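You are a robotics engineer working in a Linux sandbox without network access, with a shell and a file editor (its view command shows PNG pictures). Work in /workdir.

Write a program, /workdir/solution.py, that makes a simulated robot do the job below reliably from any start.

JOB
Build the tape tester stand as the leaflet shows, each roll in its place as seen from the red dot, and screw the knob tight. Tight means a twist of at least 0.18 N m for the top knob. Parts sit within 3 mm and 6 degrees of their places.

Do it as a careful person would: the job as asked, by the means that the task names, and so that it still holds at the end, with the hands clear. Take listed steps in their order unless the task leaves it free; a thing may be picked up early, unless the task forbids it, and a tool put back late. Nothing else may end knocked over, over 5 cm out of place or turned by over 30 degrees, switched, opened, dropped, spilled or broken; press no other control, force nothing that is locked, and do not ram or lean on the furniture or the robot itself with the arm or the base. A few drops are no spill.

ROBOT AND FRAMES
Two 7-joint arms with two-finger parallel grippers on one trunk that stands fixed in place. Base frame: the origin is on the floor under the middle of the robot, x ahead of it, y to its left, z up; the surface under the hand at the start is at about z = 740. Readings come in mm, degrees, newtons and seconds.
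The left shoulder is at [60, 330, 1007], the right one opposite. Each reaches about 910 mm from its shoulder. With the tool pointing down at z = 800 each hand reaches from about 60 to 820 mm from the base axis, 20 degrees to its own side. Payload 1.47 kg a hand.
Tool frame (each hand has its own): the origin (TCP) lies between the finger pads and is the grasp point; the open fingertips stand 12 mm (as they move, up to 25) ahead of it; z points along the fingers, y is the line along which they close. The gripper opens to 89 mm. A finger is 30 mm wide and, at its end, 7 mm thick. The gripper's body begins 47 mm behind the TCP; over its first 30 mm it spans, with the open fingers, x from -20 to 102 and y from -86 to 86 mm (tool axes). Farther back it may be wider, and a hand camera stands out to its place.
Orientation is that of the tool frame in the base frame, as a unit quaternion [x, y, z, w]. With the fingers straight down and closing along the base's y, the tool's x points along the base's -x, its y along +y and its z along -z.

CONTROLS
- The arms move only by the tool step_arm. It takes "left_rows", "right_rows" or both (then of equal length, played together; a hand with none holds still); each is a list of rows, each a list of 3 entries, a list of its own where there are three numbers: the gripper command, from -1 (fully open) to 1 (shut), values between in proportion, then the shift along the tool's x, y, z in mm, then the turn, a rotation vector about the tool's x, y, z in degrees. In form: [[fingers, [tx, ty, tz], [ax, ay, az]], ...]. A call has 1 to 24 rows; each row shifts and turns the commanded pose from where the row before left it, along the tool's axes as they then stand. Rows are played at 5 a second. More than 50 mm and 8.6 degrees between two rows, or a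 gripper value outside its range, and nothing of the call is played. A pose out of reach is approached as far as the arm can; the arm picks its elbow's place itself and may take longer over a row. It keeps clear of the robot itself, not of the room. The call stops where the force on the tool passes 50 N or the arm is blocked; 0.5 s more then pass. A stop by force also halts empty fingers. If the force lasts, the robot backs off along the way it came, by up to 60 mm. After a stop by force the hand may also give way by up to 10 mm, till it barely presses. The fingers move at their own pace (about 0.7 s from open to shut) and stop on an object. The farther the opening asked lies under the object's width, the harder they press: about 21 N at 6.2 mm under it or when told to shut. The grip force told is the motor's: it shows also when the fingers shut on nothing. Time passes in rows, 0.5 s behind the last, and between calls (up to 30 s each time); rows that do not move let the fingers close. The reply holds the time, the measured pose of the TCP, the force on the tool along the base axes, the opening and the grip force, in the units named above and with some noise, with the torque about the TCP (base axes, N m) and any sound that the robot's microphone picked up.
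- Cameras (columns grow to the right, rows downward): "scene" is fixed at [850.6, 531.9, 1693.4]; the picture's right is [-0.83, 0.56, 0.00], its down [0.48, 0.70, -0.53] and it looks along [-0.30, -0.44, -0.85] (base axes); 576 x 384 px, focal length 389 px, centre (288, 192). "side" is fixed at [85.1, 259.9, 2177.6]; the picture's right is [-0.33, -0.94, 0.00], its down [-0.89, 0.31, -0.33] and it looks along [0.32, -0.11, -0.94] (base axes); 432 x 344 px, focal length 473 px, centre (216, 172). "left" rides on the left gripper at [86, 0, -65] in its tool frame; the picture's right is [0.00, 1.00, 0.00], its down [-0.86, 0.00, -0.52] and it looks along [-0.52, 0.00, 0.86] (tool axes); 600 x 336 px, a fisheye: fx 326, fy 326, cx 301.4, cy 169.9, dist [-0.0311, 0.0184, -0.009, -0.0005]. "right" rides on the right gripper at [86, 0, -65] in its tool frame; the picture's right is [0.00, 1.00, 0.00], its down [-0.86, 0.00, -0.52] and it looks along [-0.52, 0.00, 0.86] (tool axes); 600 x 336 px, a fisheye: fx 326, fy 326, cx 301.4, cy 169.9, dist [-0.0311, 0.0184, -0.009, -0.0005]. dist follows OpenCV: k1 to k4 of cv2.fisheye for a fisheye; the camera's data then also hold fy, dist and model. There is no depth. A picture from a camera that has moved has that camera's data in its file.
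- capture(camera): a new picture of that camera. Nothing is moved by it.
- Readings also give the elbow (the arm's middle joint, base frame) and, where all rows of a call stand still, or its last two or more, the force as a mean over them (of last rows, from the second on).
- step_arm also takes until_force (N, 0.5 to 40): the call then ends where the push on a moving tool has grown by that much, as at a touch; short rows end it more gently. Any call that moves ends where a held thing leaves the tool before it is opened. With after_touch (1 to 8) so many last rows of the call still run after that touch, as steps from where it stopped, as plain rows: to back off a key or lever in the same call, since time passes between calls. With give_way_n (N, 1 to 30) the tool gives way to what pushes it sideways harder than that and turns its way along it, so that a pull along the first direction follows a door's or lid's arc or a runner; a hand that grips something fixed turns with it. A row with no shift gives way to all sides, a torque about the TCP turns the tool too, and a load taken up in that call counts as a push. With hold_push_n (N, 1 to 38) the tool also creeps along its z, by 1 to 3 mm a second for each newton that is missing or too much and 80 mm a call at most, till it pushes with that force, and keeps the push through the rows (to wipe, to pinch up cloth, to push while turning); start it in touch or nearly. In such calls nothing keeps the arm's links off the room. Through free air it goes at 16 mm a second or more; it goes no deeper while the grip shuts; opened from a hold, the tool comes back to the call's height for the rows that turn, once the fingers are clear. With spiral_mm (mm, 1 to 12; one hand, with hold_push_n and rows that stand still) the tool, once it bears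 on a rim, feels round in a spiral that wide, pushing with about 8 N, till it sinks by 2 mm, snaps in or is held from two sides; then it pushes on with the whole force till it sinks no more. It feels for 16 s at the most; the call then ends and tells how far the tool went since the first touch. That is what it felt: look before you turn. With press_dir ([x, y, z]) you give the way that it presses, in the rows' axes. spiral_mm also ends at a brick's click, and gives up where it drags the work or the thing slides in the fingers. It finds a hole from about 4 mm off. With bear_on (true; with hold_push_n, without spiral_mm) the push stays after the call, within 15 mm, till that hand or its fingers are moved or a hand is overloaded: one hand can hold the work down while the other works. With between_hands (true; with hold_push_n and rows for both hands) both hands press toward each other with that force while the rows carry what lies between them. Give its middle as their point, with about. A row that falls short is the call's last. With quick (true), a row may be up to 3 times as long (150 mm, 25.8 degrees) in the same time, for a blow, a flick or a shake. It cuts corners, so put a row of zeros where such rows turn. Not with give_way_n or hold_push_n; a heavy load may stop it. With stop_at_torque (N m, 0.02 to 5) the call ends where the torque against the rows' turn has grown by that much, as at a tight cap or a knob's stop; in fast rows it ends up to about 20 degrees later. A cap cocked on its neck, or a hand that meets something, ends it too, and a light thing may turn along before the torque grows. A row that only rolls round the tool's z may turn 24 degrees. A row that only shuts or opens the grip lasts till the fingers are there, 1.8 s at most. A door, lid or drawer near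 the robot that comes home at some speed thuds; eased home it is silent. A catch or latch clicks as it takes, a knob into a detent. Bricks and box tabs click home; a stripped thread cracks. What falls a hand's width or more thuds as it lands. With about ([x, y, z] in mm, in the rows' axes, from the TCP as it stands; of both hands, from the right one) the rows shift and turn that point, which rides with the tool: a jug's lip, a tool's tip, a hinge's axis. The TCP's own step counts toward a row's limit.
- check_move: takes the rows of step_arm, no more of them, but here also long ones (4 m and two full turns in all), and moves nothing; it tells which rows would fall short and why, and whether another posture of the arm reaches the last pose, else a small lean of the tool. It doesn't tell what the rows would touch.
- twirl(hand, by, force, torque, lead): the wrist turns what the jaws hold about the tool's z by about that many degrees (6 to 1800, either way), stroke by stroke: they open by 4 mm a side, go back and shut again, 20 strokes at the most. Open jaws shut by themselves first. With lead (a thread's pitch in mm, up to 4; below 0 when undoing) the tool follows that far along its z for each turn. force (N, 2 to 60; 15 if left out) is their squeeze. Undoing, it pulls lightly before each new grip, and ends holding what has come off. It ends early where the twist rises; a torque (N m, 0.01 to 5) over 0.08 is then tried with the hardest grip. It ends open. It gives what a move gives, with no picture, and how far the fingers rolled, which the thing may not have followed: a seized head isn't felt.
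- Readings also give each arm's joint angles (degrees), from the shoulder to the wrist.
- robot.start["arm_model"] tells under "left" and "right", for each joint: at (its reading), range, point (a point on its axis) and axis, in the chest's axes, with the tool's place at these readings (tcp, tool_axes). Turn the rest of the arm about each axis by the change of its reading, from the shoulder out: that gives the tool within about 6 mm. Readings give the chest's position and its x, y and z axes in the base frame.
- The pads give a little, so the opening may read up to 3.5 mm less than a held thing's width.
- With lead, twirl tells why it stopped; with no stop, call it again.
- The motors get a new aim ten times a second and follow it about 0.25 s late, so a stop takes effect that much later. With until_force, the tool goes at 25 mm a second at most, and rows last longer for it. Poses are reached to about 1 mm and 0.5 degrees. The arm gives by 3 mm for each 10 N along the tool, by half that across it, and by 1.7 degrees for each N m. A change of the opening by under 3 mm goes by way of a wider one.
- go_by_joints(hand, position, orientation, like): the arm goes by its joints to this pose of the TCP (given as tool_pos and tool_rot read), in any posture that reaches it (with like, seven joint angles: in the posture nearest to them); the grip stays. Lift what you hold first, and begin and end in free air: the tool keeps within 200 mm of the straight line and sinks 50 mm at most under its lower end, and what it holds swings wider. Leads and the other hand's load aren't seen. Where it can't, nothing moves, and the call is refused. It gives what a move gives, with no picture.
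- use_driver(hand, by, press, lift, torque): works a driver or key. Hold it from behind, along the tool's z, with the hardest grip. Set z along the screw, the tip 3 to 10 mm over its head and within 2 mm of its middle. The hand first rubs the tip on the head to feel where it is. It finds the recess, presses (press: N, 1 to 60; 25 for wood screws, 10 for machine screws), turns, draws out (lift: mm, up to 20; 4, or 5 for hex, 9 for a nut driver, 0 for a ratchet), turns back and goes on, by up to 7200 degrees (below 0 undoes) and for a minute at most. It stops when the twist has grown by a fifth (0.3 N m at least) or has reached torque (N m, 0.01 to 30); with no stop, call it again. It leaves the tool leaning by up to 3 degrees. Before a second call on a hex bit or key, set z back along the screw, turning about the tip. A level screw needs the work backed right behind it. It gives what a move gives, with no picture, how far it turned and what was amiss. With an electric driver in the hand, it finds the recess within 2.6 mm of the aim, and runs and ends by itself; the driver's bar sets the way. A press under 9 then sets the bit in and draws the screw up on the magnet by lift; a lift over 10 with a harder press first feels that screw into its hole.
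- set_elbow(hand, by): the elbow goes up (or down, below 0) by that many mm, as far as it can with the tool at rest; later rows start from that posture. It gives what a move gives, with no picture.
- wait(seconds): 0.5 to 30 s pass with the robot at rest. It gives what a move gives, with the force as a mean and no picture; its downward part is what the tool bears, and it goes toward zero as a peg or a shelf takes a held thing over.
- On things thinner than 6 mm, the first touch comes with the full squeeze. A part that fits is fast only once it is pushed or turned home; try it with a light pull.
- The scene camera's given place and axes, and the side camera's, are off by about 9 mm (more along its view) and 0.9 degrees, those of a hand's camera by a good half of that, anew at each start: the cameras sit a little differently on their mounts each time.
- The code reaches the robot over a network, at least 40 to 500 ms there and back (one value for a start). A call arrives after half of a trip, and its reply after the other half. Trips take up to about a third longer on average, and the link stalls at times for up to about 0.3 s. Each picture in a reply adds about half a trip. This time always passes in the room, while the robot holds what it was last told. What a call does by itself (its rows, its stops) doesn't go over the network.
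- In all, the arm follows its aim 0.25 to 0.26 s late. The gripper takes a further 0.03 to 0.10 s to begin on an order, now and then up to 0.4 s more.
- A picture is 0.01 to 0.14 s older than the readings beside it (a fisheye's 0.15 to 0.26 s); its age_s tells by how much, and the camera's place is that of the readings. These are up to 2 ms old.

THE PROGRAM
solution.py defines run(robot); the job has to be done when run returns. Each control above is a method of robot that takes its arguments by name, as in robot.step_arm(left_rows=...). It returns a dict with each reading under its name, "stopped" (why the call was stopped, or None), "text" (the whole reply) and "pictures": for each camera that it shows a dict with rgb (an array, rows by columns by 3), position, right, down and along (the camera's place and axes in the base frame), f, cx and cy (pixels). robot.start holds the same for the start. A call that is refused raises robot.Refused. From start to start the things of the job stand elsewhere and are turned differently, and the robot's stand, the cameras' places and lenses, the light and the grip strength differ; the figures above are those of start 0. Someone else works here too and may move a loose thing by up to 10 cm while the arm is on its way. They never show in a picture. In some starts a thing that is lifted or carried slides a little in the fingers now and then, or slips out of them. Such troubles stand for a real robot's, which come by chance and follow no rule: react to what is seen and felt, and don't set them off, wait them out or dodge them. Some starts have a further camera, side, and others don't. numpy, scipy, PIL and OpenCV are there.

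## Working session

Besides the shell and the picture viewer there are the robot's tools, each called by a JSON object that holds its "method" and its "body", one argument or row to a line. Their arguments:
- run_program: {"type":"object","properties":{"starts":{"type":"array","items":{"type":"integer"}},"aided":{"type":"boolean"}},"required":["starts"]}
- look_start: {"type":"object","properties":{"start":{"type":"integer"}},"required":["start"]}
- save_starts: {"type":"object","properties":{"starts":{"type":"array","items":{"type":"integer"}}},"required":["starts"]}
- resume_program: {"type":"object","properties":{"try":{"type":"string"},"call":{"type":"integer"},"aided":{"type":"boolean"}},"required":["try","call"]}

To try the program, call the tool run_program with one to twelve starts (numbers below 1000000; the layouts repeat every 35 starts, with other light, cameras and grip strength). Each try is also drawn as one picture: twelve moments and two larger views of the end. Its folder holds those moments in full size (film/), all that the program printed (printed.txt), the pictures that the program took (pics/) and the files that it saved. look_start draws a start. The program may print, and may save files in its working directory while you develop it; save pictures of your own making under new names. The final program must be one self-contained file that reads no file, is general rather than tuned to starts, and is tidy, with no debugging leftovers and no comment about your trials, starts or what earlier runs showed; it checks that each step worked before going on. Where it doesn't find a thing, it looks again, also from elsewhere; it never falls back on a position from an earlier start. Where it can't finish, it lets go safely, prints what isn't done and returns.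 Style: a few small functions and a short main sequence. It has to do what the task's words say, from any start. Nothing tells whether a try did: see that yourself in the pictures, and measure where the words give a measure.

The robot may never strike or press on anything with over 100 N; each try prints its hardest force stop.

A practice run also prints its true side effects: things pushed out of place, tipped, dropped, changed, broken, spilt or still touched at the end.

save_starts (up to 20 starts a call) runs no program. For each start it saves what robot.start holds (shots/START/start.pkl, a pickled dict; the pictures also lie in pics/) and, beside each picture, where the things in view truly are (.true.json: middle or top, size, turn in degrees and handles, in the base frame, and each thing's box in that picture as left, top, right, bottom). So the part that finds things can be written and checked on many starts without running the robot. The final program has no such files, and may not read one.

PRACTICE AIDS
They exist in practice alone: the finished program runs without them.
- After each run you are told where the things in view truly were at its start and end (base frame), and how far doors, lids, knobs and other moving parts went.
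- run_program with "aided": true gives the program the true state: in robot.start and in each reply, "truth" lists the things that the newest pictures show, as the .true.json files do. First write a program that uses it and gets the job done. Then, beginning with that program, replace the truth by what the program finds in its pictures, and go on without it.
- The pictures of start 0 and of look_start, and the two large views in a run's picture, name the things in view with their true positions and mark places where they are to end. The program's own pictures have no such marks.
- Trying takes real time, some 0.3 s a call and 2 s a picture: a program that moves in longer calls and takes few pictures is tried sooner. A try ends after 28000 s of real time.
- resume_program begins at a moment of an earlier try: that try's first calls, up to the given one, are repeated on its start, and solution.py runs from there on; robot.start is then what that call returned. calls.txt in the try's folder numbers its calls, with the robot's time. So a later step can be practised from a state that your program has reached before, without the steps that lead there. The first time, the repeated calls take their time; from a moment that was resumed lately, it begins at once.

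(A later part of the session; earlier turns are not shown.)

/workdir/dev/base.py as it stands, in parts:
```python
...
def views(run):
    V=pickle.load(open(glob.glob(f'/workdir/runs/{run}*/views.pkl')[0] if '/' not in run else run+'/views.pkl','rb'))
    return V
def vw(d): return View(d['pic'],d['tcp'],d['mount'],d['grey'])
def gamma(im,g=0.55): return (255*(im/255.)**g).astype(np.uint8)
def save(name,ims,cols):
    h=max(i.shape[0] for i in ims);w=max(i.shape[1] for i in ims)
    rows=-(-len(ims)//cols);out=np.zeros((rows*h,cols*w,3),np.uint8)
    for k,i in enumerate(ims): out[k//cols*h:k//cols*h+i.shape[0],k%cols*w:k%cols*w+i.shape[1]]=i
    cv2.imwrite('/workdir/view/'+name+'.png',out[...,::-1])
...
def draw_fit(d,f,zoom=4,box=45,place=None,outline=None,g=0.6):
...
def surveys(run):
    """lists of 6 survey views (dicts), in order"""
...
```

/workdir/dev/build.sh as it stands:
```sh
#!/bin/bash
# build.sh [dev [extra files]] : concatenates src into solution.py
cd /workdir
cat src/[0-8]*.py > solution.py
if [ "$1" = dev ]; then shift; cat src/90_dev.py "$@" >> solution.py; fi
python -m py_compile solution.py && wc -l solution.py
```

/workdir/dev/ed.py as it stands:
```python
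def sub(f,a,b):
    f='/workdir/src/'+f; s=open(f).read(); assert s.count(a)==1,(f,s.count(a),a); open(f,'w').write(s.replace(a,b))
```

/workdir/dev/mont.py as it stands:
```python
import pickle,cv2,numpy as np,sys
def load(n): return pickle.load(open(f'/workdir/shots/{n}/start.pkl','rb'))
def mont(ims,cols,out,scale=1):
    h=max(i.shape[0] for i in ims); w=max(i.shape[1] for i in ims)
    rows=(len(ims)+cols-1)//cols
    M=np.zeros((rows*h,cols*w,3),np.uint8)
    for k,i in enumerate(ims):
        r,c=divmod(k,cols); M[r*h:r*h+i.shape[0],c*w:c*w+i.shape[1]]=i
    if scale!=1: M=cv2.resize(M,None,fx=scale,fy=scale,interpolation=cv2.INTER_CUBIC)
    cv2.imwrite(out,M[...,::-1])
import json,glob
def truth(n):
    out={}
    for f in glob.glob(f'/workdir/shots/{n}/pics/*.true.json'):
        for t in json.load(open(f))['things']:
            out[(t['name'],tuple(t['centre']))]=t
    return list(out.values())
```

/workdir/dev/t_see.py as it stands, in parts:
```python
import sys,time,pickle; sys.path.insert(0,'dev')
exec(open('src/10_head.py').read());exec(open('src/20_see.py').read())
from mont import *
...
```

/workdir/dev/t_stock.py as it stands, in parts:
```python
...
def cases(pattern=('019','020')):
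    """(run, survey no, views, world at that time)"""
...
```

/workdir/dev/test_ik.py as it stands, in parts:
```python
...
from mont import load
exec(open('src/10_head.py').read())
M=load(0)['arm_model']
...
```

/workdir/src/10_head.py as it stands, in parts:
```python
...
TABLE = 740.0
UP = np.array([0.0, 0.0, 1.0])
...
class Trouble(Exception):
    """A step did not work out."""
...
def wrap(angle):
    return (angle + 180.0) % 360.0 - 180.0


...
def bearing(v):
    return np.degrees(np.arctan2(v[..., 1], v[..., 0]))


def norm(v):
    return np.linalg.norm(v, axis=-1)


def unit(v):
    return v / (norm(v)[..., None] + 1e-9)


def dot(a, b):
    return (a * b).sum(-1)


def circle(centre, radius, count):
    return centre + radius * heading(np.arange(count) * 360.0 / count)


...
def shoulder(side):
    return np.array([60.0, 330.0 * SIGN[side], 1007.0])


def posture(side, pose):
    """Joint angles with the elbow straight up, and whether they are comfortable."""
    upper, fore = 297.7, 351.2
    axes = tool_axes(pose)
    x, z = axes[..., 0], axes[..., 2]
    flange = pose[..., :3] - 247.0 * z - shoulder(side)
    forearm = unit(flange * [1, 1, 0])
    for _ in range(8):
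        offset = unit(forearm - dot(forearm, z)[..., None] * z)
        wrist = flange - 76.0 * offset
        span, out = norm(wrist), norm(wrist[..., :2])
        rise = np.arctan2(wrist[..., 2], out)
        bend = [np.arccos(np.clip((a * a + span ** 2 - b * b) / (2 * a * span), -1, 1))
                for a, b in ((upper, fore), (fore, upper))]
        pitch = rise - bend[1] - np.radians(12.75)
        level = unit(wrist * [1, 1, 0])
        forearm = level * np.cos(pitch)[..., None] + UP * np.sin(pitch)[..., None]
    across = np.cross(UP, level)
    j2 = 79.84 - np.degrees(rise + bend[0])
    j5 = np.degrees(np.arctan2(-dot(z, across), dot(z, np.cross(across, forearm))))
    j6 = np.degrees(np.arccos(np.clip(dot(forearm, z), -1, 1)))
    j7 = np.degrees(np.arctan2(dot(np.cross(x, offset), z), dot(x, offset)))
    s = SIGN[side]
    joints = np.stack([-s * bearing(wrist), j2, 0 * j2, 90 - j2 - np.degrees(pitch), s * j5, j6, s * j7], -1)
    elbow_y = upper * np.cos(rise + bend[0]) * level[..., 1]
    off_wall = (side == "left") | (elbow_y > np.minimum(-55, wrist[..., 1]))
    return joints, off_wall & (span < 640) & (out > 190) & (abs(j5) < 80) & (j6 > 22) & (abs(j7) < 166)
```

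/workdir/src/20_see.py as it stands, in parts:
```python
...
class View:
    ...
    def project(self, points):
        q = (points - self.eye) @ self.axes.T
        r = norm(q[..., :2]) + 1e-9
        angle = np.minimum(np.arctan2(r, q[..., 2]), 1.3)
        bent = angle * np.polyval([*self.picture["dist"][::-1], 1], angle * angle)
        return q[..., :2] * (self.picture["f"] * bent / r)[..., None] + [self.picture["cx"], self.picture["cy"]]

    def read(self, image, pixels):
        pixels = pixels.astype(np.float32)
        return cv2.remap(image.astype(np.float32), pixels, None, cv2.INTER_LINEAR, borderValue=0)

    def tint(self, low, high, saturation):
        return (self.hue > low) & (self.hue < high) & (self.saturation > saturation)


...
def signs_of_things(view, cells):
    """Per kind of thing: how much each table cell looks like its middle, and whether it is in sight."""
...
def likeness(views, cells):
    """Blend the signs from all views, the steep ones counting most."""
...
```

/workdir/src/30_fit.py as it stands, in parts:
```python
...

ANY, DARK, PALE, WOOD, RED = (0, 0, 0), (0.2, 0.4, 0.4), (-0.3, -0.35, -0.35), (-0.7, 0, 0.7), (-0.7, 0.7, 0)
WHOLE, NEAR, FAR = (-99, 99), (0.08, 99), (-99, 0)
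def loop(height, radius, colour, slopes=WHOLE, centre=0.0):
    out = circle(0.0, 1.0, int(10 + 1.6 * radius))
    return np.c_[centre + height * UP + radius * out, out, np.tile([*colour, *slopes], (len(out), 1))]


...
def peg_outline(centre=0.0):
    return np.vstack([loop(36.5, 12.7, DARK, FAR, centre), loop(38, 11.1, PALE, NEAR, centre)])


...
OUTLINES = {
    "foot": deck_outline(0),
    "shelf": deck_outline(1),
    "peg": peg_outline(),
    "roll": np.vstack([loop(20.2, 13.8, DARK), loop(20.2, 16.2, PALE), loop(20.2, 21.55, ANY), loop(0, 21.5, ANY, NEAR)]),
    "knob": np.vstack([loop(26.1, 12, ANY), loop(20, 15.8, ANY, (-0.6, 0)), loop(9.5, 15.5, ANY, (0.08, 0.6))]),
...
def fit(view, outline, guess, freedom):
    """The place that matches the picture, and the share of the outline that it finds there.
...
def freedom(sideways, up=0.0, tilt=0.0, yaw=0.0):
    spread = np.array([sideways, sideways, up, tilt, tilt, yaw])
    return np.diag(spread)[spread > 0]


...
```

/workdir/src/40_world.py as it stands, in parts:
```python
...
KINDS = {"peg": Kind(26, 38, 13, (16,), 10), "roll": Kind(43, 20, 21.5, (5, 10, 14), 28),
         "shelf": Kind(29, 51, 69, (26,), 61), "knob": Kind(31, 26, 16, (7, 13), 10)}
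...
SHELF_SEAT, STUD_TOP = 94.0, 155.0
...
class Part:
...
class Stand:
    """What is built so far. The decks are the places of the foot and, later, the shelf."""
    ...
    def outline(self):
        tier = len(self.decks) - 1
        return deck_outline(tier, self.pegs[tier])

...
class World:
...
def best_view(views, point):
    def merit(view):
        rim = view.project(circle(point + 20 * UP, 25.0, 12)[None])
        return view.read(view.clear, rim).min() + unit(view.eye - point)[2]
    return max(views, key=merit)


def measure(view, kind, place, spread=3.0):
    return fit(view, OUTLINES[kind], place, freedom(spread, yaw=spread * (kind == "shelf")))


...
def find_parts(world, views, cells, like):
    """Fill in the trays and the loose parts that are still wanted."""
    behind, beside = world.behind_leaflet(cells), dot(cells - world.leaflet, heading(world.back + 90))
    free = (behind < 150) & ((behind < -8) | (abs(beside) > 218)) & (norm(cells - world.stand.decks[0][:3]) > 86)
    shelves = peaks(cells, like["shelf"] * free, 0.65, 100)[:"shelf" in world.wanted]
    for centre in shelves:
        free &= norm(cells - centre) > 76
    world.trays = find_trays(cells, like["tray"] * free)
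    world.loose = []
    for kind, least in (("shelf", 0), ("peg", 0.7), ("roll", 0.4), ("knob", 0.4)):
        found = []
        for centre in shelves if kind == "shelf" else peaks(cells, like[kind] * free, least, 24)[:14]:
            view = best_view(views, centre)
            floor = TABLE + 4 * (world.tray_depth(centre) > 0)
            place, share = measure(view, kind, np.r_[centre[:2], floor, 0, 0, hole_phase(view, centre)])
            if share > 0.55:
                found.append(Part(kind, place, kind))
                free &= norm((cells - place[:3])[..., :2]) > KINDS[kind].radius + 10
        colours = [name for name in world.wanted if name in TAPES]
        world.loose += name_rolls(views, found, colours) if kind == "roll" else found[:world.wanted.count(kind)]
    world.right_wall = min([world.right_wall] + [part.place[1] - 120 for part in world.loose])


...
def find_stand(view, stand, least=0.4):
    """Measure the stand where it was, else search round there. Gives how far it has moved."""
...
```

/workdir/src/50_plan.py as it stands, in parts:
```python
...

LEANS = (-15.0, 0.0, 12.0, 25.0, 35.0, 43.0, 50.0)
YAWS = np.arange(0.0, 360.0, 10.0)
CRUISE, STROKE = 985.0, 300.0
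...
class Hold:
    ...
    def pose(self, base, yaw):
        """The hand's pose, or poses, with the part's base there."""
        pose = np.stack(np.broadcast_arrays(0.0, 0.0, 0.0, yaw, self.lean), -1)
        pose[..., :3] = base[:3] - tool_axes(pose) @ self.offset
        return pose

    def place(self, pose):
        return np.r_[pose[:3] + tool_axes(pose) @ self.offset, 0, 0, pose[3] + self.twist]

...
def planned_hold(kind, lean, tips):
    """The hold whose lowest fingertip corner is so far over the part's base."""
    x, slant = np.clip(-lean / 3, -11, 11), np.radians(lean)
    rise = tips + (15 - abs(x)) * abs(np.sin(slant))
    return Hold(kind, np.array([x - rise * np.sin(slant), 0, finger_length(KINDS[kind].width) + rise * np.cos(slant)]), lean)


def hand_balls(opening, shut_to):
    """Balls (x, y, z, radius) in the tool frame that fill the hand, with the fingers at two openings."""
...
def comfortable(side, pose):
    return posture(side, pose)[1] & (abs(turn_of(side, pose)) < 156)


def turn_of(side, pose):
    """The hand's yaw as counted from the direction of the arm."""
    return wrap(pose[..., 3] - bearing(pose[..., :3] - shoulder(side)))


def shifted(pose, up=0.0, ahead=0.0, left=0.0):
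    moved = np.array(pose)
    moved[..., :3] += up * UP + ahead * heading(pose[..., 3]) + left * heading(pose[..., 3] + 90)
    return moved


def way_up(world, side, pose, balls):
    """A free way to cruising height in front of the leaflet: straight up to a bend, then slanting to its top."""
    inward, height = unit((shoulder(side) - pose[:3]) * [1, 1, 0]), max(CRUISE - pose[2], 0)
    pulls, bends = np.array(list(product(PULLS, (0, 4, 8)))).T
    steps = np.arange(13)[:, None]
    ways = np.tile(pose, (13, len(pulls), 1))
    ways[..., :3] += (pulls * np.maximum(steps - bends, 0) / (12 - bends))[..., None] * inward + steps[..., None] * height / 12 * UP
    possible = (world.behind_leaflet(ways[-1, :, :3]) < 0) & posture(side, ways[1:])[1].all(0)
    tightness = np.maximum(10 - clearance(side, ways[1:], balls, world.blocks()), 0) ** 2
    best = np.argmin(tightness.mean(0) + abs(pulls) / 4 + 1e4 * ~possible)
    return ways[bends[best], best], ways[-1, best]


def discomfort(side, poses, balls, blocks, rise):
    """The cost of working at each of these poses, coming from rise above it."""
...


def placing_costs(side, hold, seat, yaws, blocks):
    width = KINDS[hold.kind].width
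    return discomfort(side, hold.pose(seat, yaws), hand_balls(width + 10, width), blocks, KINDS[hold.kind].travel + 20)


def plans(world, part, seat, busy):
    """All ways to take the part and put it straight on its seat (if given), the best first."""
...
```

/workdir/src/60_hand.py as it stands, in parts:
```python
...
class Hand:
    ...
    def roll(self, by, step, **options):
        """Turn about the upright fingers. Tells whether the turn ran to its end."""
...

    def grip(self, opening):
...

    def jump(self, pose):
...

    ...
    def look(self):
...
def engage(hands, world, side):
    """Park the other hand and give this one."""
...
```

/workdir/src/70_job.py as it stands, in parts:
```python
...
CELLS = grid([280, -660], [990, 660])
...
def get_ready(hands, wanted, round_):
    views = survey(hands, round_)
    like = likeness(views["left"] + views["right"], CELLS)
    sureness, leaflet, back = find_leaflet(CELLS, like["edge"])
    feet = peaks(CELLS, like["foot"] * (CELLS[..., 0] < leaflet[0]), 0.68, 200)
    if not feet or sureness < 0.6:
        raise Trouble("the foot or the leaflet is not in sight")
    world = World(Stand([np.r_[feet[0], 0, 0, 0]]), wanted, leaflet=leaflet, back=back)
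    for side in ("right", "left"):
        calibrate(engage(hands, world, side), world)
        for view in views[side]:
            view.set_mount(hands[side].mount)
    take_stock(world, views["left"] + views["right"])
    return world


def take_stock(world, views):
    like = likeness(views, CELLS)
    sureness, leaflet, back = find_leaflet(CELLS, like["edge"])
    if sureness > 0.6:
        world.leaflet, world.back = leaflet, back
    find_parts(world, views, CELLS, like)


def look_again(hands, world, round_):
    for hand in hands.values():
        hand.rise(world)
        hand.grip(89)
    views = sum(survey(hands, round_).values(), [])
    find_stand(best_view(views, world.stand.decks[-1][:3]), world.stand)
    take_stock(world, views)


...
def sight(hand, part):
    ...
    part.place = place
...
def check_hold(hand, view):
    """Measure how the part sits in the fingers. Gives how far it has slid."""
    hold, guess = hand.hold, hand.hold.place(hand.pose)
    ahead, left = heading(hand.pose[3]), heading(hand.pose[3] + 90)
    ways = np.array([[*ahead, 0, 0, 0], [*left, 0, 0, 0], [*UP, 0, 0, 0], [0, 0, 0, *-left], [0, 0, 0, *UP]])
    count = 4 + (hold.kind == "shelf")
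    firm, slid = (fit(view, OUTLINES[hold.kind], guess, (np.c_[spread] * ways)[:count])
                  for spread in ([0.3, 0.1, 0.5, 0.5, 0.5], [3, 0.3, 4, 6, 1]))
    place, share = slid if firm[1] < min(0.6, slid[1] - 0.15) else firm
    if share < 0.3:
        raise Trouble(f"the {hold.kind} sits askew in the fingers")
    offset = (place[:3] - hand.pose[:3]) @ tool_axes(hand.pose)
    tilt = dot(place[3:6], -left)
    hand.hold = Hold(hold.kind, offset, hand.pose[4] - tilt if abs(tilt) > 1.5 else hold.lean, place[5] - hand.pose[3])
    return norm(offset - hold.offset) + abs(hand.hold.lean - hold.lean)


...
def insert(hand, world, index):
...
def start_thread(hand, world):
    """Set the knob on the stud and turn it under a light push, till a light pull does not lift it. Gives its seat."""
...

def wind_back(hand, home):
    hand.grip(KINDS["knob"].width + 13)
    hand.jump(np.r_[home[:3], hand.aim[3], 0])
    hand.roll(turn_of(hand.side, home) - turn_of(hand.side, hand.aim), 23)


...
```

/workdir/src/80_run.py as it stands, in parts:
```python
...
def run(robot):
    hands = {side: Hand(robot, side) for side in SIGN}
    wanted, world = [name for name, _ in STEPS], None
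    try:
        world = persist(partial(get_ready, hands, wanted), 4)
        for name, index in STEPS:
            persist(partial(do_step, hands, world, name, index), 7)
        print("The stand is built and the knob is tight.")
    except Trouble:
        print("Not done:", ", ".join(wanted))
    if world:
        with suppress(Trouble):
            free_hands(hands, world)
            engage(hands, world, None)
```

```bash
cd /workdir; cat > /tmp/a.py <<'P'
exec(open('/workdir/dev/base.py').read())
ims=[]
for run in sorted(glob.glob('runs/019*')+glob.glob('runs/020*')):
    V=views(run); d=V[-1]
    if not d['fits'] or d['fits'][-1]['who']!='screw_knob': continue
    st=pickle.load(open(run+'/states.pkl','rb')); T=pickle.loads(st[max(st)]); stand=Stand(**T['stand'])
    v=vw(d); f=d['fits'][-1]
    try: mv=find_stand(v,stand,0.3)
    except Trouble as e: print('lost')
    p,q=fit(v,stand.outline(),stand.decks[-1],freedom(1.5,yaw=1.5))
    seat=stand.seat('knob',0)
    k,kq=fit(v,OUTLINES['knob'],seat,freedom(0.3,2))
    print(run[5:],f"moved {mv:.1f} q {q:.2f} knob-deck",f['place'][:3]-seat[:3],f"{f['share']:.2f} | z only",k[:3]-seat[:3],f"{kq:.2f}",'tcp',d['pose'][:2]-seat[:2])
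    ims.append(draw_fit(d,f,zoom=1,box=None,place=p,outline=stand.outline(),g=0.8))
save('a',ims[:4],2)
P
python /tmp/a.py
```

```text
019_start2 moved 1.7 q 0.36 knob-deck [-0.72 -0.03  0.44] 0.85 | z only [-0.67 -0.11  0.34] 0.85 tcp [-1.22 -0.76]
019_start4 moved 3.8 q 0.33 knob-deck [-0.49  0.25  0.74] 0.80 | z only [-0.14  0.29  0.47] 0.74 tcp [-0.43 -1.03]
019_start5 moved 1.3 q 0.43 knob-deck [-1.02 -0.28  0.87] 0.88 | z only [-0.34 -0.03  0.31] 0.76 tcp [-0.36 -0.79]
020_start10 moved 3.1 q 0.47 knob-deck [-2.1  -0.13  1.88] 0.84 | z only [-0.91  0.15  0.88] 0.77 tcp [-1.1  -0.91]
020_start11 moved 8.8 q 0.43 knob-deck [-1.08 -0.04  1.46] 0.86 | z only [-0.42  0.07  0.94] 0.79 tcp [-2.11 -1.2 ]
020_start13 moved 0.5 q 0.40 knob-deck [-0.85  0.03  0.34] 0.74 | z only [-0.4   0.11  0.01] 0.76 tcp [-0.4 -0.3]
020_start15 moved 1.9 q 0.44 knob-deck [-0.66 -0.28  1.08] 0.85 | z only [-0.11 -0.14  0.69] 0.78 tcp [-0.81 -0.96]
020_start16 moved 46.7 q 0.38 knob-deck [-0.48 -0.46  0.83] 0.85 | z only [-0.21 -0.43  0.64] 0.80 tcp [-0.76 -2.29]
020_start17 moved 3.2 q 0.38 knob-deck [-0.13  0.8   1.2 ] 0.81 | z only [0.11 0.49 0.85] 0.76 tcp [-1.23  0.4 ]
020_start6 moved 2.5 q 0.44 knob-deck [-1.09  0.07  1.47] 0.84 | z only [-0.44  0.16  0.93] 0.77 tcp [-1.05 -0.59]
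020_start7 moved 6.0 q 0.42 knob-deck [-0.93  0.24  1.38] 0.81 | z only [-0.2   0.28  0.8 ] 0.71 tcp [-0.73 -1.53]
lost
020_start8 moved 6.0 q 0.27 knob-deck [-2.33  0.77  0.35] 0.93 | z only [-1.92  0.88  0.06] 0.85 tcp [-1.83  1.16]
020_start9 moved 2.7 q 0.41 knob-deck [-0.21  0.97  0.66] 0.69 | z only [0.02 0.61 0.32] 0.62 tcp [-1.39  0.5 ]
```

View /workdir/view/a.png

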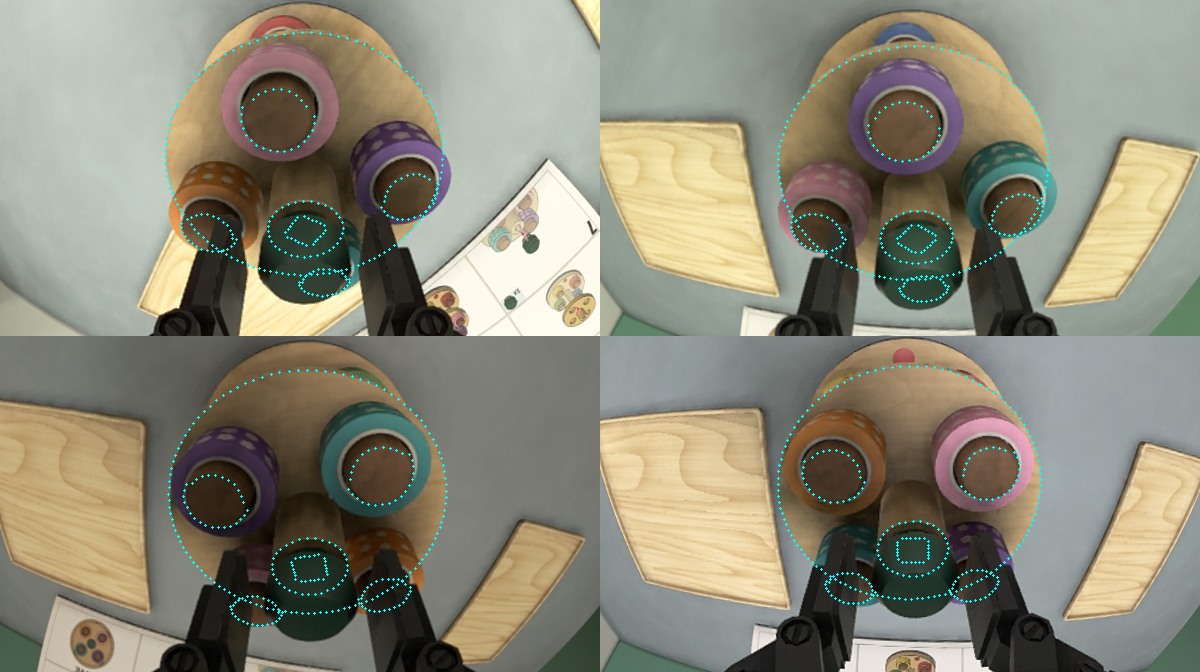

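```bash
cd /workdir; cat dev/ed.py; cp -r src /tmp/src_v020; python - <<'P'
import sys; sys.path.insert(0,'dev')
from ed import sub
f='src/10_head.py'
sub(f,'''def posture(side, pose):
    """Joint angles with the elbow straight up, and whether they are comfortable."""''','''def turn_of(side, pose):
    """The hand's yaw as counted from the direction of the arm."""
    return wrap(pose[..., 3] - bearing(pose[..., :3] - shoulder(side)))


def posture(side, pose):
    """Joint angles with the elbow straight up, and whether they are comfortable."""''')
sub(f,'''    forearm = unit(flange * [1, 1, 0])
    for _ in range(8):
        offset = unit(forearm - dot(forearm, z)[..., None] * z)
''','''    forearm = unit(flange * [1, 1, 0])
    stretched = (abs(turn_of(side, pose)) < 7) & (pose[..., 4] > 40) & (norm(flange) > 480)
    for _ in range(8):
        offset = np.where(stretched[..., None], x, unit(forearm - dot(forearm, z)[..., None] * z))
''')
sub(f,'''    across = np.cross(UP, level)
    j2 = 79.84 - np.degrees(rise + bend[0])
    j5 = np.degrees(np.arctan2(-dot(z, across), dot(z, np.cross(across, forearm))))
    j6 = np.degrees(np.arccos(np.clip(dot(forearm, z), -1, 1)))
''','''    across, hinge = np.cross(UP, level), np.cross(offset, z)
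    j2 = 79.84 - np.degrees(rise + bend[0])
    j5 = np.degrees(np.arctan2(dot(hinge, np.cross(across, forearm)), dot(hinge, across)))
    j6 = np.degrees(np.arctan2(dot(forearm, offset), dot(forearm, z)))
''')
sub(f,"(span < 640) & (out > 190) & (abs(j5) < 80) & (j6 > 22) & (abs(j7) < 166)","(span < 640) & (out > 190) & (abs(j5) < 80) & (stretched | (j6 > 22)) & (abs(j7) < 166)")
f='src/50_plan.py'
sub(f,'''def turn_of(side, pose):
    """The hand's yaw as counted from the direction of the arm."""
    return wrap(pose[..., 3] - bearing(pose[..., :3] - shoulder(side)))


''','')
sub(f,"LEANS = (-15.0, 0.0, 12.0, 25.0, 35.0, 43.0, 50.0)","LEANS = (-15.0, 0.0, 12.0, 25.0, 35.0, 43.0, 50.0, 57.0)")
sub(f,"posture(side, ways[1:])[1].all(0)","posture(side, ways[1 if height else -1:])[1].all(0)")
sub(f,'''    width = KINDS[hold.kind].width
    return discomfort(side, hold.pose(seat, yaws), hand_balls(width + 10, width), blocks, KINDS[hold.kind].travel + 20)''','''    """A part comes straight down to a seat on the stand from as high as the stud."""
    width, rise = KINDS[hold.kind].width, TABLE + STUD_TOP + 25 - seat[2] if seat[2] > TABLE + 5 else 30
    return discomfort(side, hold.pose(seat, yaws), hand_balls(width + 10, width), blocks, rise)''')
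f='src/70_job.py'
sub(f,"0.68, 200)\n    if not feet or sureness < 0.6:","0.55, 200)\n    if not feet or sureness < 0.4:")
sub(f,'''    for hand in hands.values():
        hand.rise(world)
        hand.grip(89)
''','''    engage(hands, world, None)
    for hand in hands.values():
        hand.grip(89)
''')
sub(f,'''    firm, slid = (fit(view, OUTLINES[hold.kind], guess, (np.c_[spread] * ways)[:count])
                  for spread in ([0.3, 0.1, 0.5, 0.5, 0.5], [3, 0.3, 4, 6, 1]))''','''    firm, slid = (fit(view, OUTLINES[hold.kind], guess, (np.c_[spread] * ways)[:count])
                  for spread in ([0.3, 0.1, 0.6, 0.05, 0.5], [3, 0.3, 4, 6, 1]))''')
s=open(f).read(); i=s.index('def wind_back')
open(f,'w').write(s[:i]+'''def wind_back(hand, knob):
    """Let go of the knob, see where it is, and turn back round that place for a new stroke."""
    hand.hold = None
    hand.grip(KINDS["knob"].width + 13)
    knob.place, share = fit(hand.look(), OUTLINES["knob"], knob.place, freedom(2, 2))
    if share < 0.4:
        raise Trouble("the knob is not on the stud")
    hand.jump(planned_hold("knob", 0.0, 6).pose(knob.place, hand.aim[3]))
    hand.roll(STROKE / 2 - turn_of(hand.side, hand.aim), 23)


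def twist(hand, knob, by, step, push, torque):
    """One stroke, pressing with that part of the squeeze so that the stand stays put. Tells whether the torque was reached."""
    hand.grip(0)
    if abs(hand.width - KINDS["knob"].width) > 4:
        raise Trouble("the knob is not between the fingers")
    reached = not hand.roll(-by, step, hold_push_n=push * hand.squeeze, stop_at_torque=torque)
    wind_back(hand, knob)
    return reached


def screw_knob(hand, world):
    seat = start_thread(hand, world)
    knob = Part("knob", hand.hold.place(hand.pose), "knob")
    wind_back(hand, knob)
    if not any(twist(hand, knob, STROKE, 15, 0.2, 0.15) and twist(hand, knob, 48, 2, 0.32, 0.24) for _ in range(14)):
        raise Trouble("the knob does not get tight")
    twist(hand, knob, 24, 2, 0.32, 0.32)
    if knob.place[2] - seat[2] > 3.5:
        raise Trouble("the knob is not down on the shelf")
''')
f='src/20_see.py'
sub(f,'''    def tint(self''','''    def hide(self, points):
        """Mark what lies behind a thing with these corners as out of sight."""
        cv2.fillConvexPoly(self.clear, cv2.convexHull(self.project(points).astype(np.int32)), 0)

    def tint(self''')
f='src/40_world.py'
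sub(f,'''(("shelf", 0), ("peg", 0.7), ("roll", 0.4), ("knob", 0.4))''','''(("shelf", 0), ("roll", 0.2), ("peg", 0.5), ("knob", 0.4))''')
f='src/70_job.py'
sub(f,'''def take_stock(world, views):
''','''def take_stock(world, views):
    for view, shelf in product(views, world.stand.decks[1:]):
        view.hide(np.vstack([circle(shelf[:3] + h * UP, 69.0, 24) for h in (0, 40)]))
''')
P
cat > /tmp/a.py <<'P'
exec(open('/workdir/dev/t_stock.py').read().split("if __name__")[0])
from collections import Counter
for run,k,s,w in cases(sys.argv[1:]):
    vs=[vw(d) for d in s]
    take_stock(w,vs)
    miss=Counter(w.wanted)-Counter(p.name for p in w.loose)
    print(run[4:],k,dict(miss) or '',end='; ')
P
python /tmp/a.py 019 020
```

```text
def sub(f,a,b):
    f='/workdir/src/'+f; s=open(f).read(); assert s.count(a)==1,(f,s.count(a),a); open(f,'w').write(s.replace(a,b))
start2 0 ; start2 1 ; start3 0 ; start3 1 {'peg': 1}; start3 2 {'peg': 1}; start3 3 {'peg': 1}; start3 4 {'peg': 1}; start3 5 {'peg': 1}; start3 6 {'peg': 1}; start4 0 ; start4 1 ; start5 0 ; start5 1 ; start10 0 ; start10 1 ; start10 2 ; start11 0 ; start12 0 ; start12 1 {'knob': 1}; start12 2 ; start12 3 ; start12 4 {'knob': 1}; start12 5 ; start12 6 ; start13 0 {'orange': 1, 'purple': 1}; start13 1 {'orange': 1}; start13 2 {'orange': 1, 'purple': 1}; start13 3 {'purple': 1}; start13 4 {'orange': 1}; start13 5 {'purple': 1}; start13 6 {'purple': 1}; start13 7 ; start14 0 {'red': 1}; start14 1 ; start14 2 {'orange': 1}; start14 3 {'peg': 1}; start14 4 {'peg': 1}; start14 5 {'peg': 1}; start14 6 {'orange': 1}; start14 7 {'peg': 1}; start14 8 {'peg': 1}; start15 0 ; start15 1 ; start16 0 {'peg': 1}; start16 1 {'peg': 1}; start16 2 ; start17 0 {'pink': 1}; start17 1 {'pink': 1}; start17 2 ; start6 0 ; start6 1 ; start6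 2 ; start6 3 ; start6 4 ; start6 5 ; start6 6 ; start6 7 ; start7 0 ; start7 1 ; start7 2 ; start7 3 ; start7 4 ; start8 0 ; start8 1 ; start9 0 ; start9 1 ; Traceback (most recent call last):
  File "<stdin>", line 4, in <module>
  File "/workdir/dev/ed.py", line 2, in sub
    f='/workdir/src/'+f; s=open(f).read(); assert s.count(a)==1,(f,s.count(a),a); open(f,'w').write(s.replace(a,b))
                           ~~~~^^^
FileNotFoundError: [Errno 2] No such file or directory: '/workdir/src/src/10_head.py'
```

```bash
cd /workdir; cat > dev/ed.py <<'P'
def path(f): return '/workdir/src/'+f.replace('src/','')
def sub(f,a,b):
    f=path(f); s=open(f).read(); assert s.count(a)==1,(f,s.count(a),a); open(f,'w').write(s.replace(a,b))
def cut(f,a,b,new):
    """replace from the start of a up to the start of b (None: the end)"""
    f=path(f); s=open(f).read(); i=s.index(a); j=len(s) if b is None else s.index(b,i+1); open(f,'w').write(s[:i]+new+s[j:])
P
python - <<'P'
import sys; sys.path.insert(0,'dev')
from ed import *
f='10_head.py'
sub(f,'''def posture(side, pose):
    """Joint angles with the elbow straight up, and whether they are comfortable."""''','''def turn_of(side, pose):
    """The hand's yaw as counted from the direction of the arm."""
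    return wrap(pose[..., 3] - bearing(pose[..., :3] - shoulder(side)))


def posture(side, pose):
    """Joint angles with the elbow straight up, and whether they are comfortable."""''')
sub(f,'''    forearm = unit(flange * [1, 1, 0])
    for _ in range(8):
        offset = unit(forearm - dot(forearm, z)[..., None] * z)
''','''    forearm = unit(flange * [1, 1, 0])
    stretched = (abs(turn_of(side, pose)) < 7) & (pose[..., 4] > 40) & (norm(flange) > 480)
    for _ in range(8):
        offset = np.where(stretched[..., None], x, unit(forearm - dot(forearm, z)[..., None] * z))
''')
sub(f,'''    across = np.cross(UP, level)
    j2 = 79.84 - np.degrees(rise + bend[0])
    j5 = np.degrees(np.arctan2(-dot(z, across), dot(z, np.cross(across, forearm))))
    j6 = np.degrees(np.arccos(np.clip(dot(forearm, z), -1, 1)))
''','''    across, hinge = np.cross(UP, level), np.cross(offset, z)
    j2 = 79.84 - np.degrees(rise + bend[0])
    j5 = np.degrees(np.arctan2(dot(hinge, np.cross(across, forearm)), dot(hinge, across)))
    j6 = np.degrees(np.arctan2(dot(forearm, offset), dot(forearm, z)))
''')
sub(f,"(span < 640) & (out > 190) & (abs(j5) < 80) & (j6 > 22) & (abs(j7) < 166)","(span < 640) & (out > 190) & (abs(j5) < 80) & (stretched | (j6 > 22)) & (abs(j7) < 166)")
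f='50_plan.py'
cut(f,'def turn_of','def shifted','')
sub(f,"LEANS = (-15.0, 0.0, 12.0, 25.0, 35.0, 43.0, 50.0)","LEANS = (-15.0, 0.0, 12.0, 25.0, 35.0, 43.0, 50.0, 57.0)")
sub(f,"posture(side, ways[1:])[1].all(0)","posture(side, ways[1 if height else -1:])[1].all(0)")
sub(f,'''    width = KINDS[hold.kind].width
    return discomfort(side, hold.pose(seat, yaws), hand_balls(width + 10, width), blocks, KINDS[hold.kind].travel + 20)''','''    """A part comes straight down to a seat on the stand from as high as the stud."""
    width, rise = KINDS[hold.kind].width, TABLE + STUD_TOP + 25 - seat[2] if seat[2] > TABLE + 5 else 30
    return discomfort(side, hold.pose(seat, yaws), hand_balls(width + 10, width), blocks, rise)''')
f='70_job.py'
sub(f,"0.68, 200)\n    if not feet or sureness < 0.6:","0.55, 200)\n    if not feet or sureness < 0.4:")
sub(f,'''    for hand in hands.values():
        hand.rise(world)
        hand.grip(89)
''','''    engage(hands, world, None)
    for hand in hands.values():
        hand.grip(89)
''')
sub(f,'''[0.3, 0.1, 0.5, 0.5, 0.5]''','''[0.3, 0.1, 0.6, 0.05, 0.5]''')
cut(f,'def wind_back',None,'''def wind_back(hand, knob):
    """Let go of the knob, see where it is, and turn back round that place for a new stroke."""
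    hand.hold = None
    hand.grip(KINDS["knob"].width + 13)
    knob.place, share = fit(hand.look(), OUTLINES["knob"], knob.place, freedom(2, 2))
    if share < 0.4:
        raise Trouble("the knob is not on the stud")
    hand.jump(planned_hold("knob", 0.0, 6).pose(knob.place, hand.aim[3]))
    hand.roll(STROKE / 2 - turn_of(hand.side, hand.aim), 23)


def twist(hand, knob, by, step, push, torque):
    """One stroke, pressing with that part of the squeeze so that the stand stays put. Tells whether the torque was reached."""
    hand.grip(0)
    if abs(hand.width - KINDS["knob"].width) > 4:
        raise Trouble("the knob is not between the fingers")
    reached = not hand.roll(-by, step, hold_push_n=push * hand.squeeze, stop_at_torque=torque)
    wind_back(hand, knob)
    return reached


def screw_knob(hand, world):
    seat = start_thread(hand, world)
    knob = Part("knob", hand.hold.place(hand.pose), "knob")
    wind_back(hand, knob)
    if not any(twist(hand, knob, STROKE, 15, 0.2, 0.15) and twist(hand, knob, 48, 2, 0.32, 0.24) for _ in range(14)):
        raise Trouble("the knob does not get tight")
    twist(hand, knob, 24, 2, 0.32, 0.32)
    if knob.place[2] - seat[2] > 3.5:
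        raise Trouble("the knob is not down on the shelf")
''')
sub('20_see.py','''    def tint(self''','''    def hide(self, points):
        """Mark what lies behind a thing with these corners as out of sight."""
        cv2.fillConvexPoly(self.clear, cv2.convexHull(self.project(points).astype(np.int32)), 0)

    def tint(self''')
sub('40_world.py','''(("shelf", 0), ("peg", 0.7), ("roll", 0.4), ("knob", 0.4))''','''(("shelf", 0), ("roll", 0.2), ("peg", 0.5), ("knob", 0.4))''')
sub(f,'''def take_stock(world, views):
''','''def take_stock(world, views):
    for view, shelf in product(views, world.stand.decks[1:]):
        view.hide(np.vstack([circle(shelf[:3] + h * UP, 69.0, 24) for h in (0, 40)]))
''')
P
python /tmp/a.py 019 020
```

```text
start2 0 ; start2 1 ; start3 0 ; start3 1 {'peg': 1}; start3 2 {'peg': 1}; start3 3 {'peg': 1}; start3 4 {'peg': 1}; start3 5 {'peg': 1}; start3 6 {'peg': 1}; start4 0 ; start4 1 ; start5 0 ; start5 1 ; start10 0 ; start10 1 ; start10 2 ; start11 0 ; start12 0 ; start12 1 {'knob': 1}; start12 2 ; start12 3 ; start12 4 {'knob': 1}; start12 5 ; start12 6 ; start13 0 ; start13 1 ; start13 2 ; start13 3 ; start13 4 ; start13 5 ; start13 6 ; start13 7 ; start14 0 ; start14 1 ; start14 2 {'peg': 1}; start14 3 {'peg': 1}; start14 4 {'peg': 1}; start14 5 {'peg': 1}; start14 6 {'peg': 1}; start14 7 {'peg': 1}; start14 8 {'peg': 1}; start15 0 ; start15 1 ; start16 0 {'peg': 1}; start16 1 {'peg': 1}; start16 2 ; start17 0 ; start17 1 ; start17 2 ; start6 0 ; start6 1 ; start6 2 ; start6 3 ; start6 4 ; start6 5 ; start6 6 ; start6 7 ; start7 0 ; start7 1 ; start7 2 ; start7 3 ; start7 4 ; start8 0 ; start8 1 ; start9 0 ; start9 1 ; 
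```

```bash
cd /workdir; cat > /tmp/b.py <<'P'
exec(open('/workdir/dev/t_stock.py').read().split("if __name__")[0])
ims=[]
for run,k,s,w in cases(('020',)):
    if (run[9:],k) not in (('14',3),('14',4),('16',0)): continue
    vs=[vw(d) for d in s]; take_stock(w,vs); like=likeness(vs,CELLS)
    print(run,k,w.stand.decks[0][:2],[p.place[:2].round() for p in w.loose if p.kind=='peg'])
    if run[9:]=='14': c=np.array([521.,78,740])
    else:
        T=[np.array(t['centre']) for t in truth(16) if 'peg' in t['name']]; print(T)
        c=[t for t in T if min(norm(p.place[:2]-t[:2]) for p in w.loose)>8]; c=np.r_[c[0][:2],740]
    near=norm(CELLS-c)<8; print(c,like['peg'][near].max(),[ (round(float(sg[0][near].max()),2),round(float(sg[1][near].mean()),2)) for v in vs for sg in [signs_of_things(v,CELLS)['peg']]])
    v=best_view(vs,c); print(measure(v,'peg',np.r_[c,0,0,0]),vs.index(v))
    for v in vs:
        u=np.clip(v.project(c+20*UP),40,[560,296]).astype(int); im=v.picture['rgb'].copy(); im[v.clear<.5]//=2
        ims.append(gamma(cv2.resize(im[u[1]-40:u[1]+40,u[0]-40:u[0]+40],None,fx=2.5,fy=2.5),.7))
save('a',ims,6)
P
python /tmp/b.py
```

```text
020_start14 3 [503.93 -22.74] []
[521.  78. 740.] 0.9846406259842397 [(1.0, 1.0), (-0.19, 0.0), (0.97, 0.98), (0.42, 0.06), (0.0, 0.19), (0.0, 0.03)]
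(array([520.43,  73.66, 740.  ,   0.  ,   0.  ,   0.  ]), np.float64(0.2962962962962963)) 0
020_start14 4 [503.63 -22.55] []
[521.  78. 740.] 0.9810878500937851 [(1.0, 1.0), (-0.19, 0.0), (1.0, 1.0), (0.81, 0.0), (0.96, 1.0), (0.64, 0.51)]
(array([523.79,  69.95, 740.  ,   0.  ,   0.  ,   0.  ]), np.float64(0.2962962962962963)) 0
020_start16 0 [ 507.52 -100.22] [array([725., 329.]), array([459.,  75.]), array([446., 132.]), array([427., 263.]), array([492.,  26.]), array([863., 230.]), array([692., 176.])]
[array([460.,  75., 759.]), array([447., 132., 759.]), array([692., 176., 763.]), array([552., 279., 759.]), array([863., 230., 759.]), array([493.,  26., 759.]), array([725., 329., 759.])]
[552. 279. 740.] 0.9667398710782061 [(1.0, 1.0), (0.92, 1.0), (1.0, 1.0), (0.9, 1.0), (0.97, 1.0), (0.88, 1.0)]
(array([552.49, 286.17, 740.  ,   0.  ,   0.  ,   0.  ]), np.float64(0.4)) 0
```

View /workdir/view/a.png

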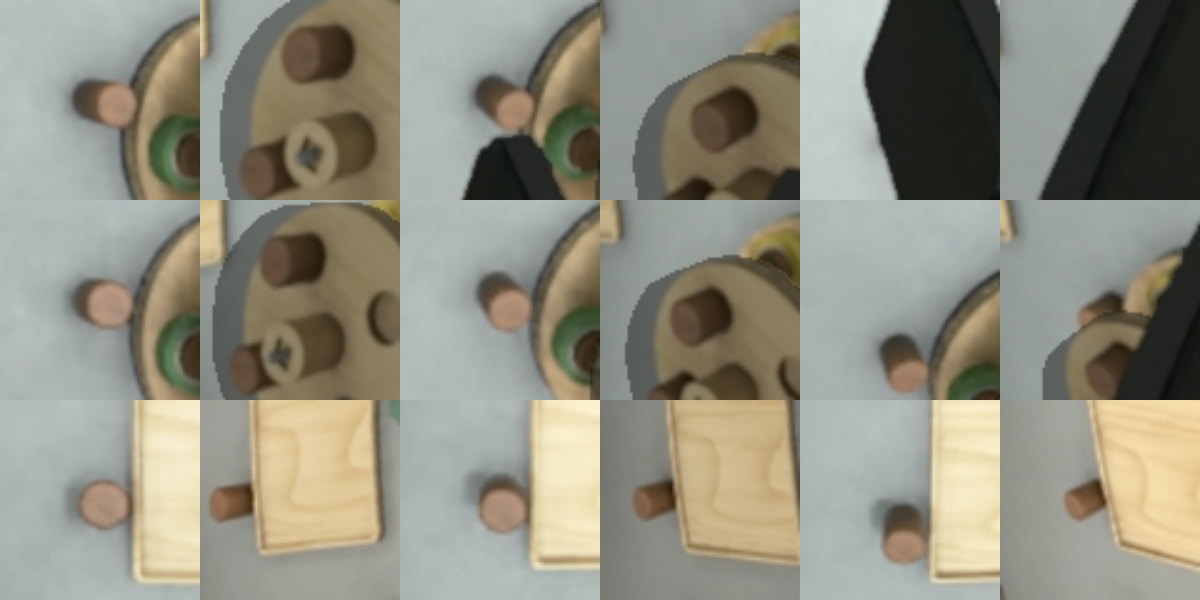

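```bash
cd /workdir; cat > /tmp/b.py <<'P'
exec(open('/workdir/dev/base.py').read())
C=[]
for run in sorted(glob.glob('/workdir/runs/019*')+glob.glob('/workdir/runs/020*')):
    V=views(run); good=[]
    for d in V:
        for f in d['fits']:
            if f['who']=='sight' and len(f['outline'])==len(OUTLINES['peg']) and f['share']>.45:
                C.append(('near' if d['pose'][2]<800 else 'hover',d,f['place'])); good.append(f['place'])
    S=surveys(run)[0]; vs=[vw(d) for d in S]; n=int(run.split('start')[1])
    for t in truth(n):
        if 'peg' in t['name']:
            p=np.r_[np.array(t['centre'])-19*UP,0,0,0]
            if n in (3,) : continue
            v=best_view(vs,p[:3]); C.append(('survey',S[vs.index(v)],p))
pickle.dump([(k,{x:d[x] for x in('pic','tcp','mount','grey')},p) for k,d,p in C],open('/tmp/pegs.pkl','wb'))
P
python /tmp/b.py; cat > /tmp/c.py <<'P'
exec(open('/workdir/dev/base.py').read())
C=pickle.load(open('/tmp/pegs.pkl','rb'))
def po(col,near=PALE,win=FAR): return np.vstack([loop(36.5, 12.7, col, win), loop(38, 11.1, near, NEAR)])
alts={'old':po(DARK),'brown':po((-0.3,0.5,0.5)),'brown2':po((-0.6,0.7,0.5)),'any':po(ANY),'brown+':po((-0.3,0.5,0.5),win=(-99,0.08))}
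R={a:defaultdict(list) for a in alts}; rs=np.random.default_rng(1)
for k,d,p in C:
    v=vw(d); g=p+np.r_[rs.normal(size=2)*2,0,0,0,0]
    for a,o in alts.items():
        q,s=fit(v,o,g,freedom(3)); R[a][k].append((s,norm(q-p)))
for a in alts:
    for k,r in R[a].items():
        r=np.array(r); print(a,k,len(r),'share',np.percentile(r[:,0],[0,2,5,10,50]),'err',np.percentile(r[:,1],[50,90,98,100]))
P
python /tmp/c.py
```

```text
old hover 140 share [0.32 0.52 0.59 0.63 0.85] err [0.01 0.03 0.55 5.28]
old near 136 share [0.61 0.64 0.68 0.7  0.85] err [0.01 0.03 0.1  0.2 ]
old survey 105 share [0.4  0.77 0.87 0.9  1.  ] err [0.78 1.38 1.9  7.22]
brown hover 140 share [0.31 0.52 0.61 0.67 0.88] err [0.05 0.13 0.47 5.37]
brown near 136 share [0.57 0.68 0.68 0.71 0.89] err [0.03 0.08 0.22 0.36]
brown survey 105 share [0.68 0.78 0.89 0.95 1.  ] err [0.79 1.27 1.75 1.96]
brown2 hover 140 share [0.5  0.6  0.65 0.68 0.89] err [0.07 0.21 0.42 0.7 ]
brown2 near 136 share [0.62 0.68 0.68 0.71 0.89] err [0.04 0.14 0.25 0.36]
brown2 survey 105 share [0.7  0.81 0.89 0.96 1.  ] err [0.76 1.24 1.64 1.92]
any hover 140 share [0.35 0.46 0.55 0.63 0.81] err [0.02 0.24 2.93 5.27]
any near 136 share [0.54 0.58 0.64 0.68 0.79] err [0.03 0.2  0.44 1.14]
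any survey 105 share [0.57 0.66 0.86 0.89 1.  ] err [0.78 1.38 1.89 2.76]
brown+ hover 140 share [0.45 0.58 0.65 0.69 0.87] err [0.06 0.16 0.29 0.51]
brown+ near 136 share [0.6  0.68 0.72 0.73 0.87] err [0.04 0.1  0.28 0.48]
brown+ survey 105 share [0.6  0.7  0.74 0.8  0.97] err [0.78 1.25 1.82 1.95]
```

```bash
cd /workdir; python - <<'P'
import sys; sys.path.insert(0,'dev')
from ed import *
sub('30_fit.py',"loop(36.5, 12.7, DARK, FAR, centre)","loop(36.5, 12.7, BROWN, FAR, centre)")
sub('30_fit.py',"ANY, DARK, PALE, WOOD, RED = (0, 0, 0), (0.2, 0.4, 0.4), (-0.3, -0.35, -0.35), (-0.7, 0, 0.7), (-0.7, 0.7, 0)",
"ANY, DARK, PALE = (0, 0, 0), (0.2, 0.4, 0.4), (-0.3, -0.35, -0.35)\nWOOD, BROWN, RED = (-0.7, 0, 0.7), (-0.6, 0.7, 0.5), (-0.7, 0.7, 0)")
P
cat dev/t_plan.py; cat dev/test_ik.py | head -40
```

```text
exec(open('/workdir/dev/base.py').read())
M=pickle.load(open('dev/M008.pkl','rb'))
for n in (1,2,6,12):
    S=pickle.load(open(f'runs/008_start{n}/shots.pkl','rb'))
    V=[mk(s,*M[n,s['side']][:2]) for s in S[:4]];t=time.time()
    cells=grid([280,-640],[990,640]);L=likeness(V,cells)
    w=World(Stand([M[n,'left'][2]]),['peg']*8+list(TAPES)+['shelf','knob'])
    _,w.leaflet,w.back=find_leaflet(cells,L['edge'])
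    find_parts(w,V,cells,L);print(n,time.time()-t,len(w.loose))
    for p in w.loose:
        d=min([(np.hypot(*(np.array(t['centre'])-p.place[:3])[:2]),t['foot_top_z'][0]) for t in truth(n) if p.name in t['name']]+[(99,0)])
        t=time.time();W=plans(w,p,w.stand.seat(p.kind,0),'left')
        print('  ',p.name,p.place[:3],np.round(d,1),[(round(c,1),s,h.lean,q[3]) for c,s,h,q in W[:1]],round(time.time()-t,1))
import sys;sys.path.insert(0,'dev')
from mont import load
exec(open('src/10_head.py').read())
M=load(0)['arm_model']
def fk(side,q):
    m=M[side];p=np.array(m['tcp']);A=np.array(m['tool_axes']).T
    for k in range(6,-1,-1):
        R=Rotation.from_rotvec(np.array(m['axis'][k])*np.radians(q[k]-m['at'][k])).as_matrix();o=np.array(m['point'][k])
        p=o+R@(p-o);A=R@A
    return p+[0,0,1007],A
rng=np.random.default_rng(0)
for side in SIGN:
    P=rng.uniform([330,-300,770,-180,-25],[900,300,1100,180,55],(3000,5));J,ok=posture(side,P);e=[]
    for p,j in zip(P[ok],J[ok]):
        t,A=fk(side,j);e.append((norm(t-p[:3]),np.degrees(Rotation.from_matrix(A.T@tool_axes(p)).magnitude())))
    print(side,ok.mean(),np.percentile(e,[50,95,100],axis=0).round(2).tolist(),J[ok].min(0).round(),J[ok].max(0).round())
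```

```bash
cd /workdir; python dev/test_ik.py; python - <<'P'
exec(open('dev/base.py').read())
st=pickle.load(open('runs/020_start6/states.pkl','rb')); T=pickle.loads(st[min(st)])
w=World(**T['world'],stand=Stand(**T['stand']),loose=[Part(**p) for p in T['loose']])
w.leaflet=w.leaflet+[0,-80,0]
for xy in ((904,223),(905,140),(925,319),(940,330),(950,330),(925,150)):
    p=Part('peg',np.r_[xy,740,0,0,0.],'peg')
    for seat in (w.stand.seat('peg',0),None):
        W=plans(w,p,seat,'left'); print(xy,[(round(c,1),s,h.lean,q[3]) for c,s,h,q in W[:3]])
        if W:
            c,s,h,q=W[0]; b,top=way_up(w,s,shifted(q,45),hand_balls(44,44)); print('    ',q,posture(s,q)[0].round(),b,top,posture(s,top)); break
P
```

```text
left 0.42233333333333334 [[0.24, 0.0], [0.32, 0.01], [32.29, 7.17]] [ -13.  -40.    0.   42.  -79.  -18. -166.] [ 77.  69.   0. 170.  80. 134. 165.]
right 0.44166666666666665 [[0.18, 0.0], [0.24, 0.01], [41.96, 9.41]] [ -13.  -42.    0.   42.  -79.  -21. -166.] [ 80.  69.   0. 165.  77. 132. 166.]
(904, 223) []
(904, 223) []
(905, 140) []
(905, 140) []
(925, 319) [(np.float64(8.1), 'left', 43.0, np.float64(0.0)), (np.float64(9.3), 'left', 50.0, np.float64(0.0)), (np.float64(10.8), 'left', 57.0, np.float64(0.0))]
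     [915.99 319.   784.51   0.    43.  ] [ 1. 77.  0. 43.  1. 17.  0.] [915.99 319.   829.51   0.    43.  ] [826.   320.16 985.     0.    43.  ] (array([ 1.04, 34.02,  0.  , 86.42,  0.53, 16.56,  0.  ]), np.True_)
(940, 330) [(np.float64(10.8), 'left', 57.0, np.float64(0.0))]
     [925.02 330.   782.2    0.    57.  ] [-0. 81.  0. 46.  0. -5.  0.] [925.02 330.   827.2    0.    57.  ] [805.02 330.   985.     0.    57.  ] (array([ -0.  ,  30.36,   0.  , 102.74,   0.  , -10.11,   0.  ]), np.True_)
(950, 330) []
(950, 330) []
(925, 150) []
(925, 150) []
```

```bash
cd /workdir; python - <<'P'
exec(open('dev/base.py').read())
st=pickle.load(open('runs/020_start6/states.pkl','rb')); T=pickle.loads(st[min(st)])
w=World(**T['world'],stand=Stand(**T['stand']),loose=[Part(**p) for p in T['loose'] if p['place'][0]<890])
w.leaflet=w.leaflet+[0,-100,0]
for xy in ((904,223),(905,140),(925,150)):
    p=Part('peg',np.r_[xy,740,0,0,0.],'peg')
    for seat in (w.stand.seat('peg',0),None):
        W=plans(w,p,seat,'left'); print(xy,[(round(c,1),s,h.lean,q[3]) for c,s,h,q in W[:3]])
        if W:
            c,s,h,q=W[0]; b,top=way_up(w,s,shifted(q,45),hand_balls(44,44)); print('    ',q,posture(s,q)[0].round(),b,top,posture(s,top)); break
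P
dev/build.sh dev; python -c "import ast;ast.parse(open('solution.py').read())"
```

```text
(904, 223) [(np.float64(8.1), 'left', 43.0, np.float64(350.0)), (np.float64(8.1), 'left', 43.0, np.float64(330.0)), (np.float64(9.4), 'left', 50.0, np.float64(20.0))]
     [895.13 224.56 784.51 350.    43.  ] [ 6. 72.  0. 54. -2. 11.  0.] [895.13 224.56 829.51 350.    43.  ] [805.84 235.84 985.   350.    43.  ] (array([ 6.01, 31.22,  0.  , 90.91, -2.13, 14.81,  0.  ]), np.True_)
(905, 140) [(np.float64(18.8), 'left', 50.0, np.float64(350.0)), (np.float64(19.7), 'left', 57.0, np.float64(350.0))]
     [893.1  142.1  783.56 350.    50.  ] [14. 75.  0. 52.  2.  3.  0.] [893.1  142.1  828.56 350.    50.  ] [805.31 161.9  985.   350.    50.  ] (array([13.94, 33.  ,  0.  , 92.99,  2.32,  3.94,  0.  ]), np.True_)
(925, 150) [(np.float64(16.2), 'left', 57.0, np.float64(350.0))]
     [910.25 152.6  782.2  350.    57.  ] [13. 83.  0. 43.  1. -3.  0.] [910.25 152.6  827.2  350.    57.  ] [822.15 170.98 985.   350.    57.  ] (array([12.62, 36.28,  0.  , 92.91,  1.66, -6.22,  0.  ]), np.True_)
1238 solution.py
```

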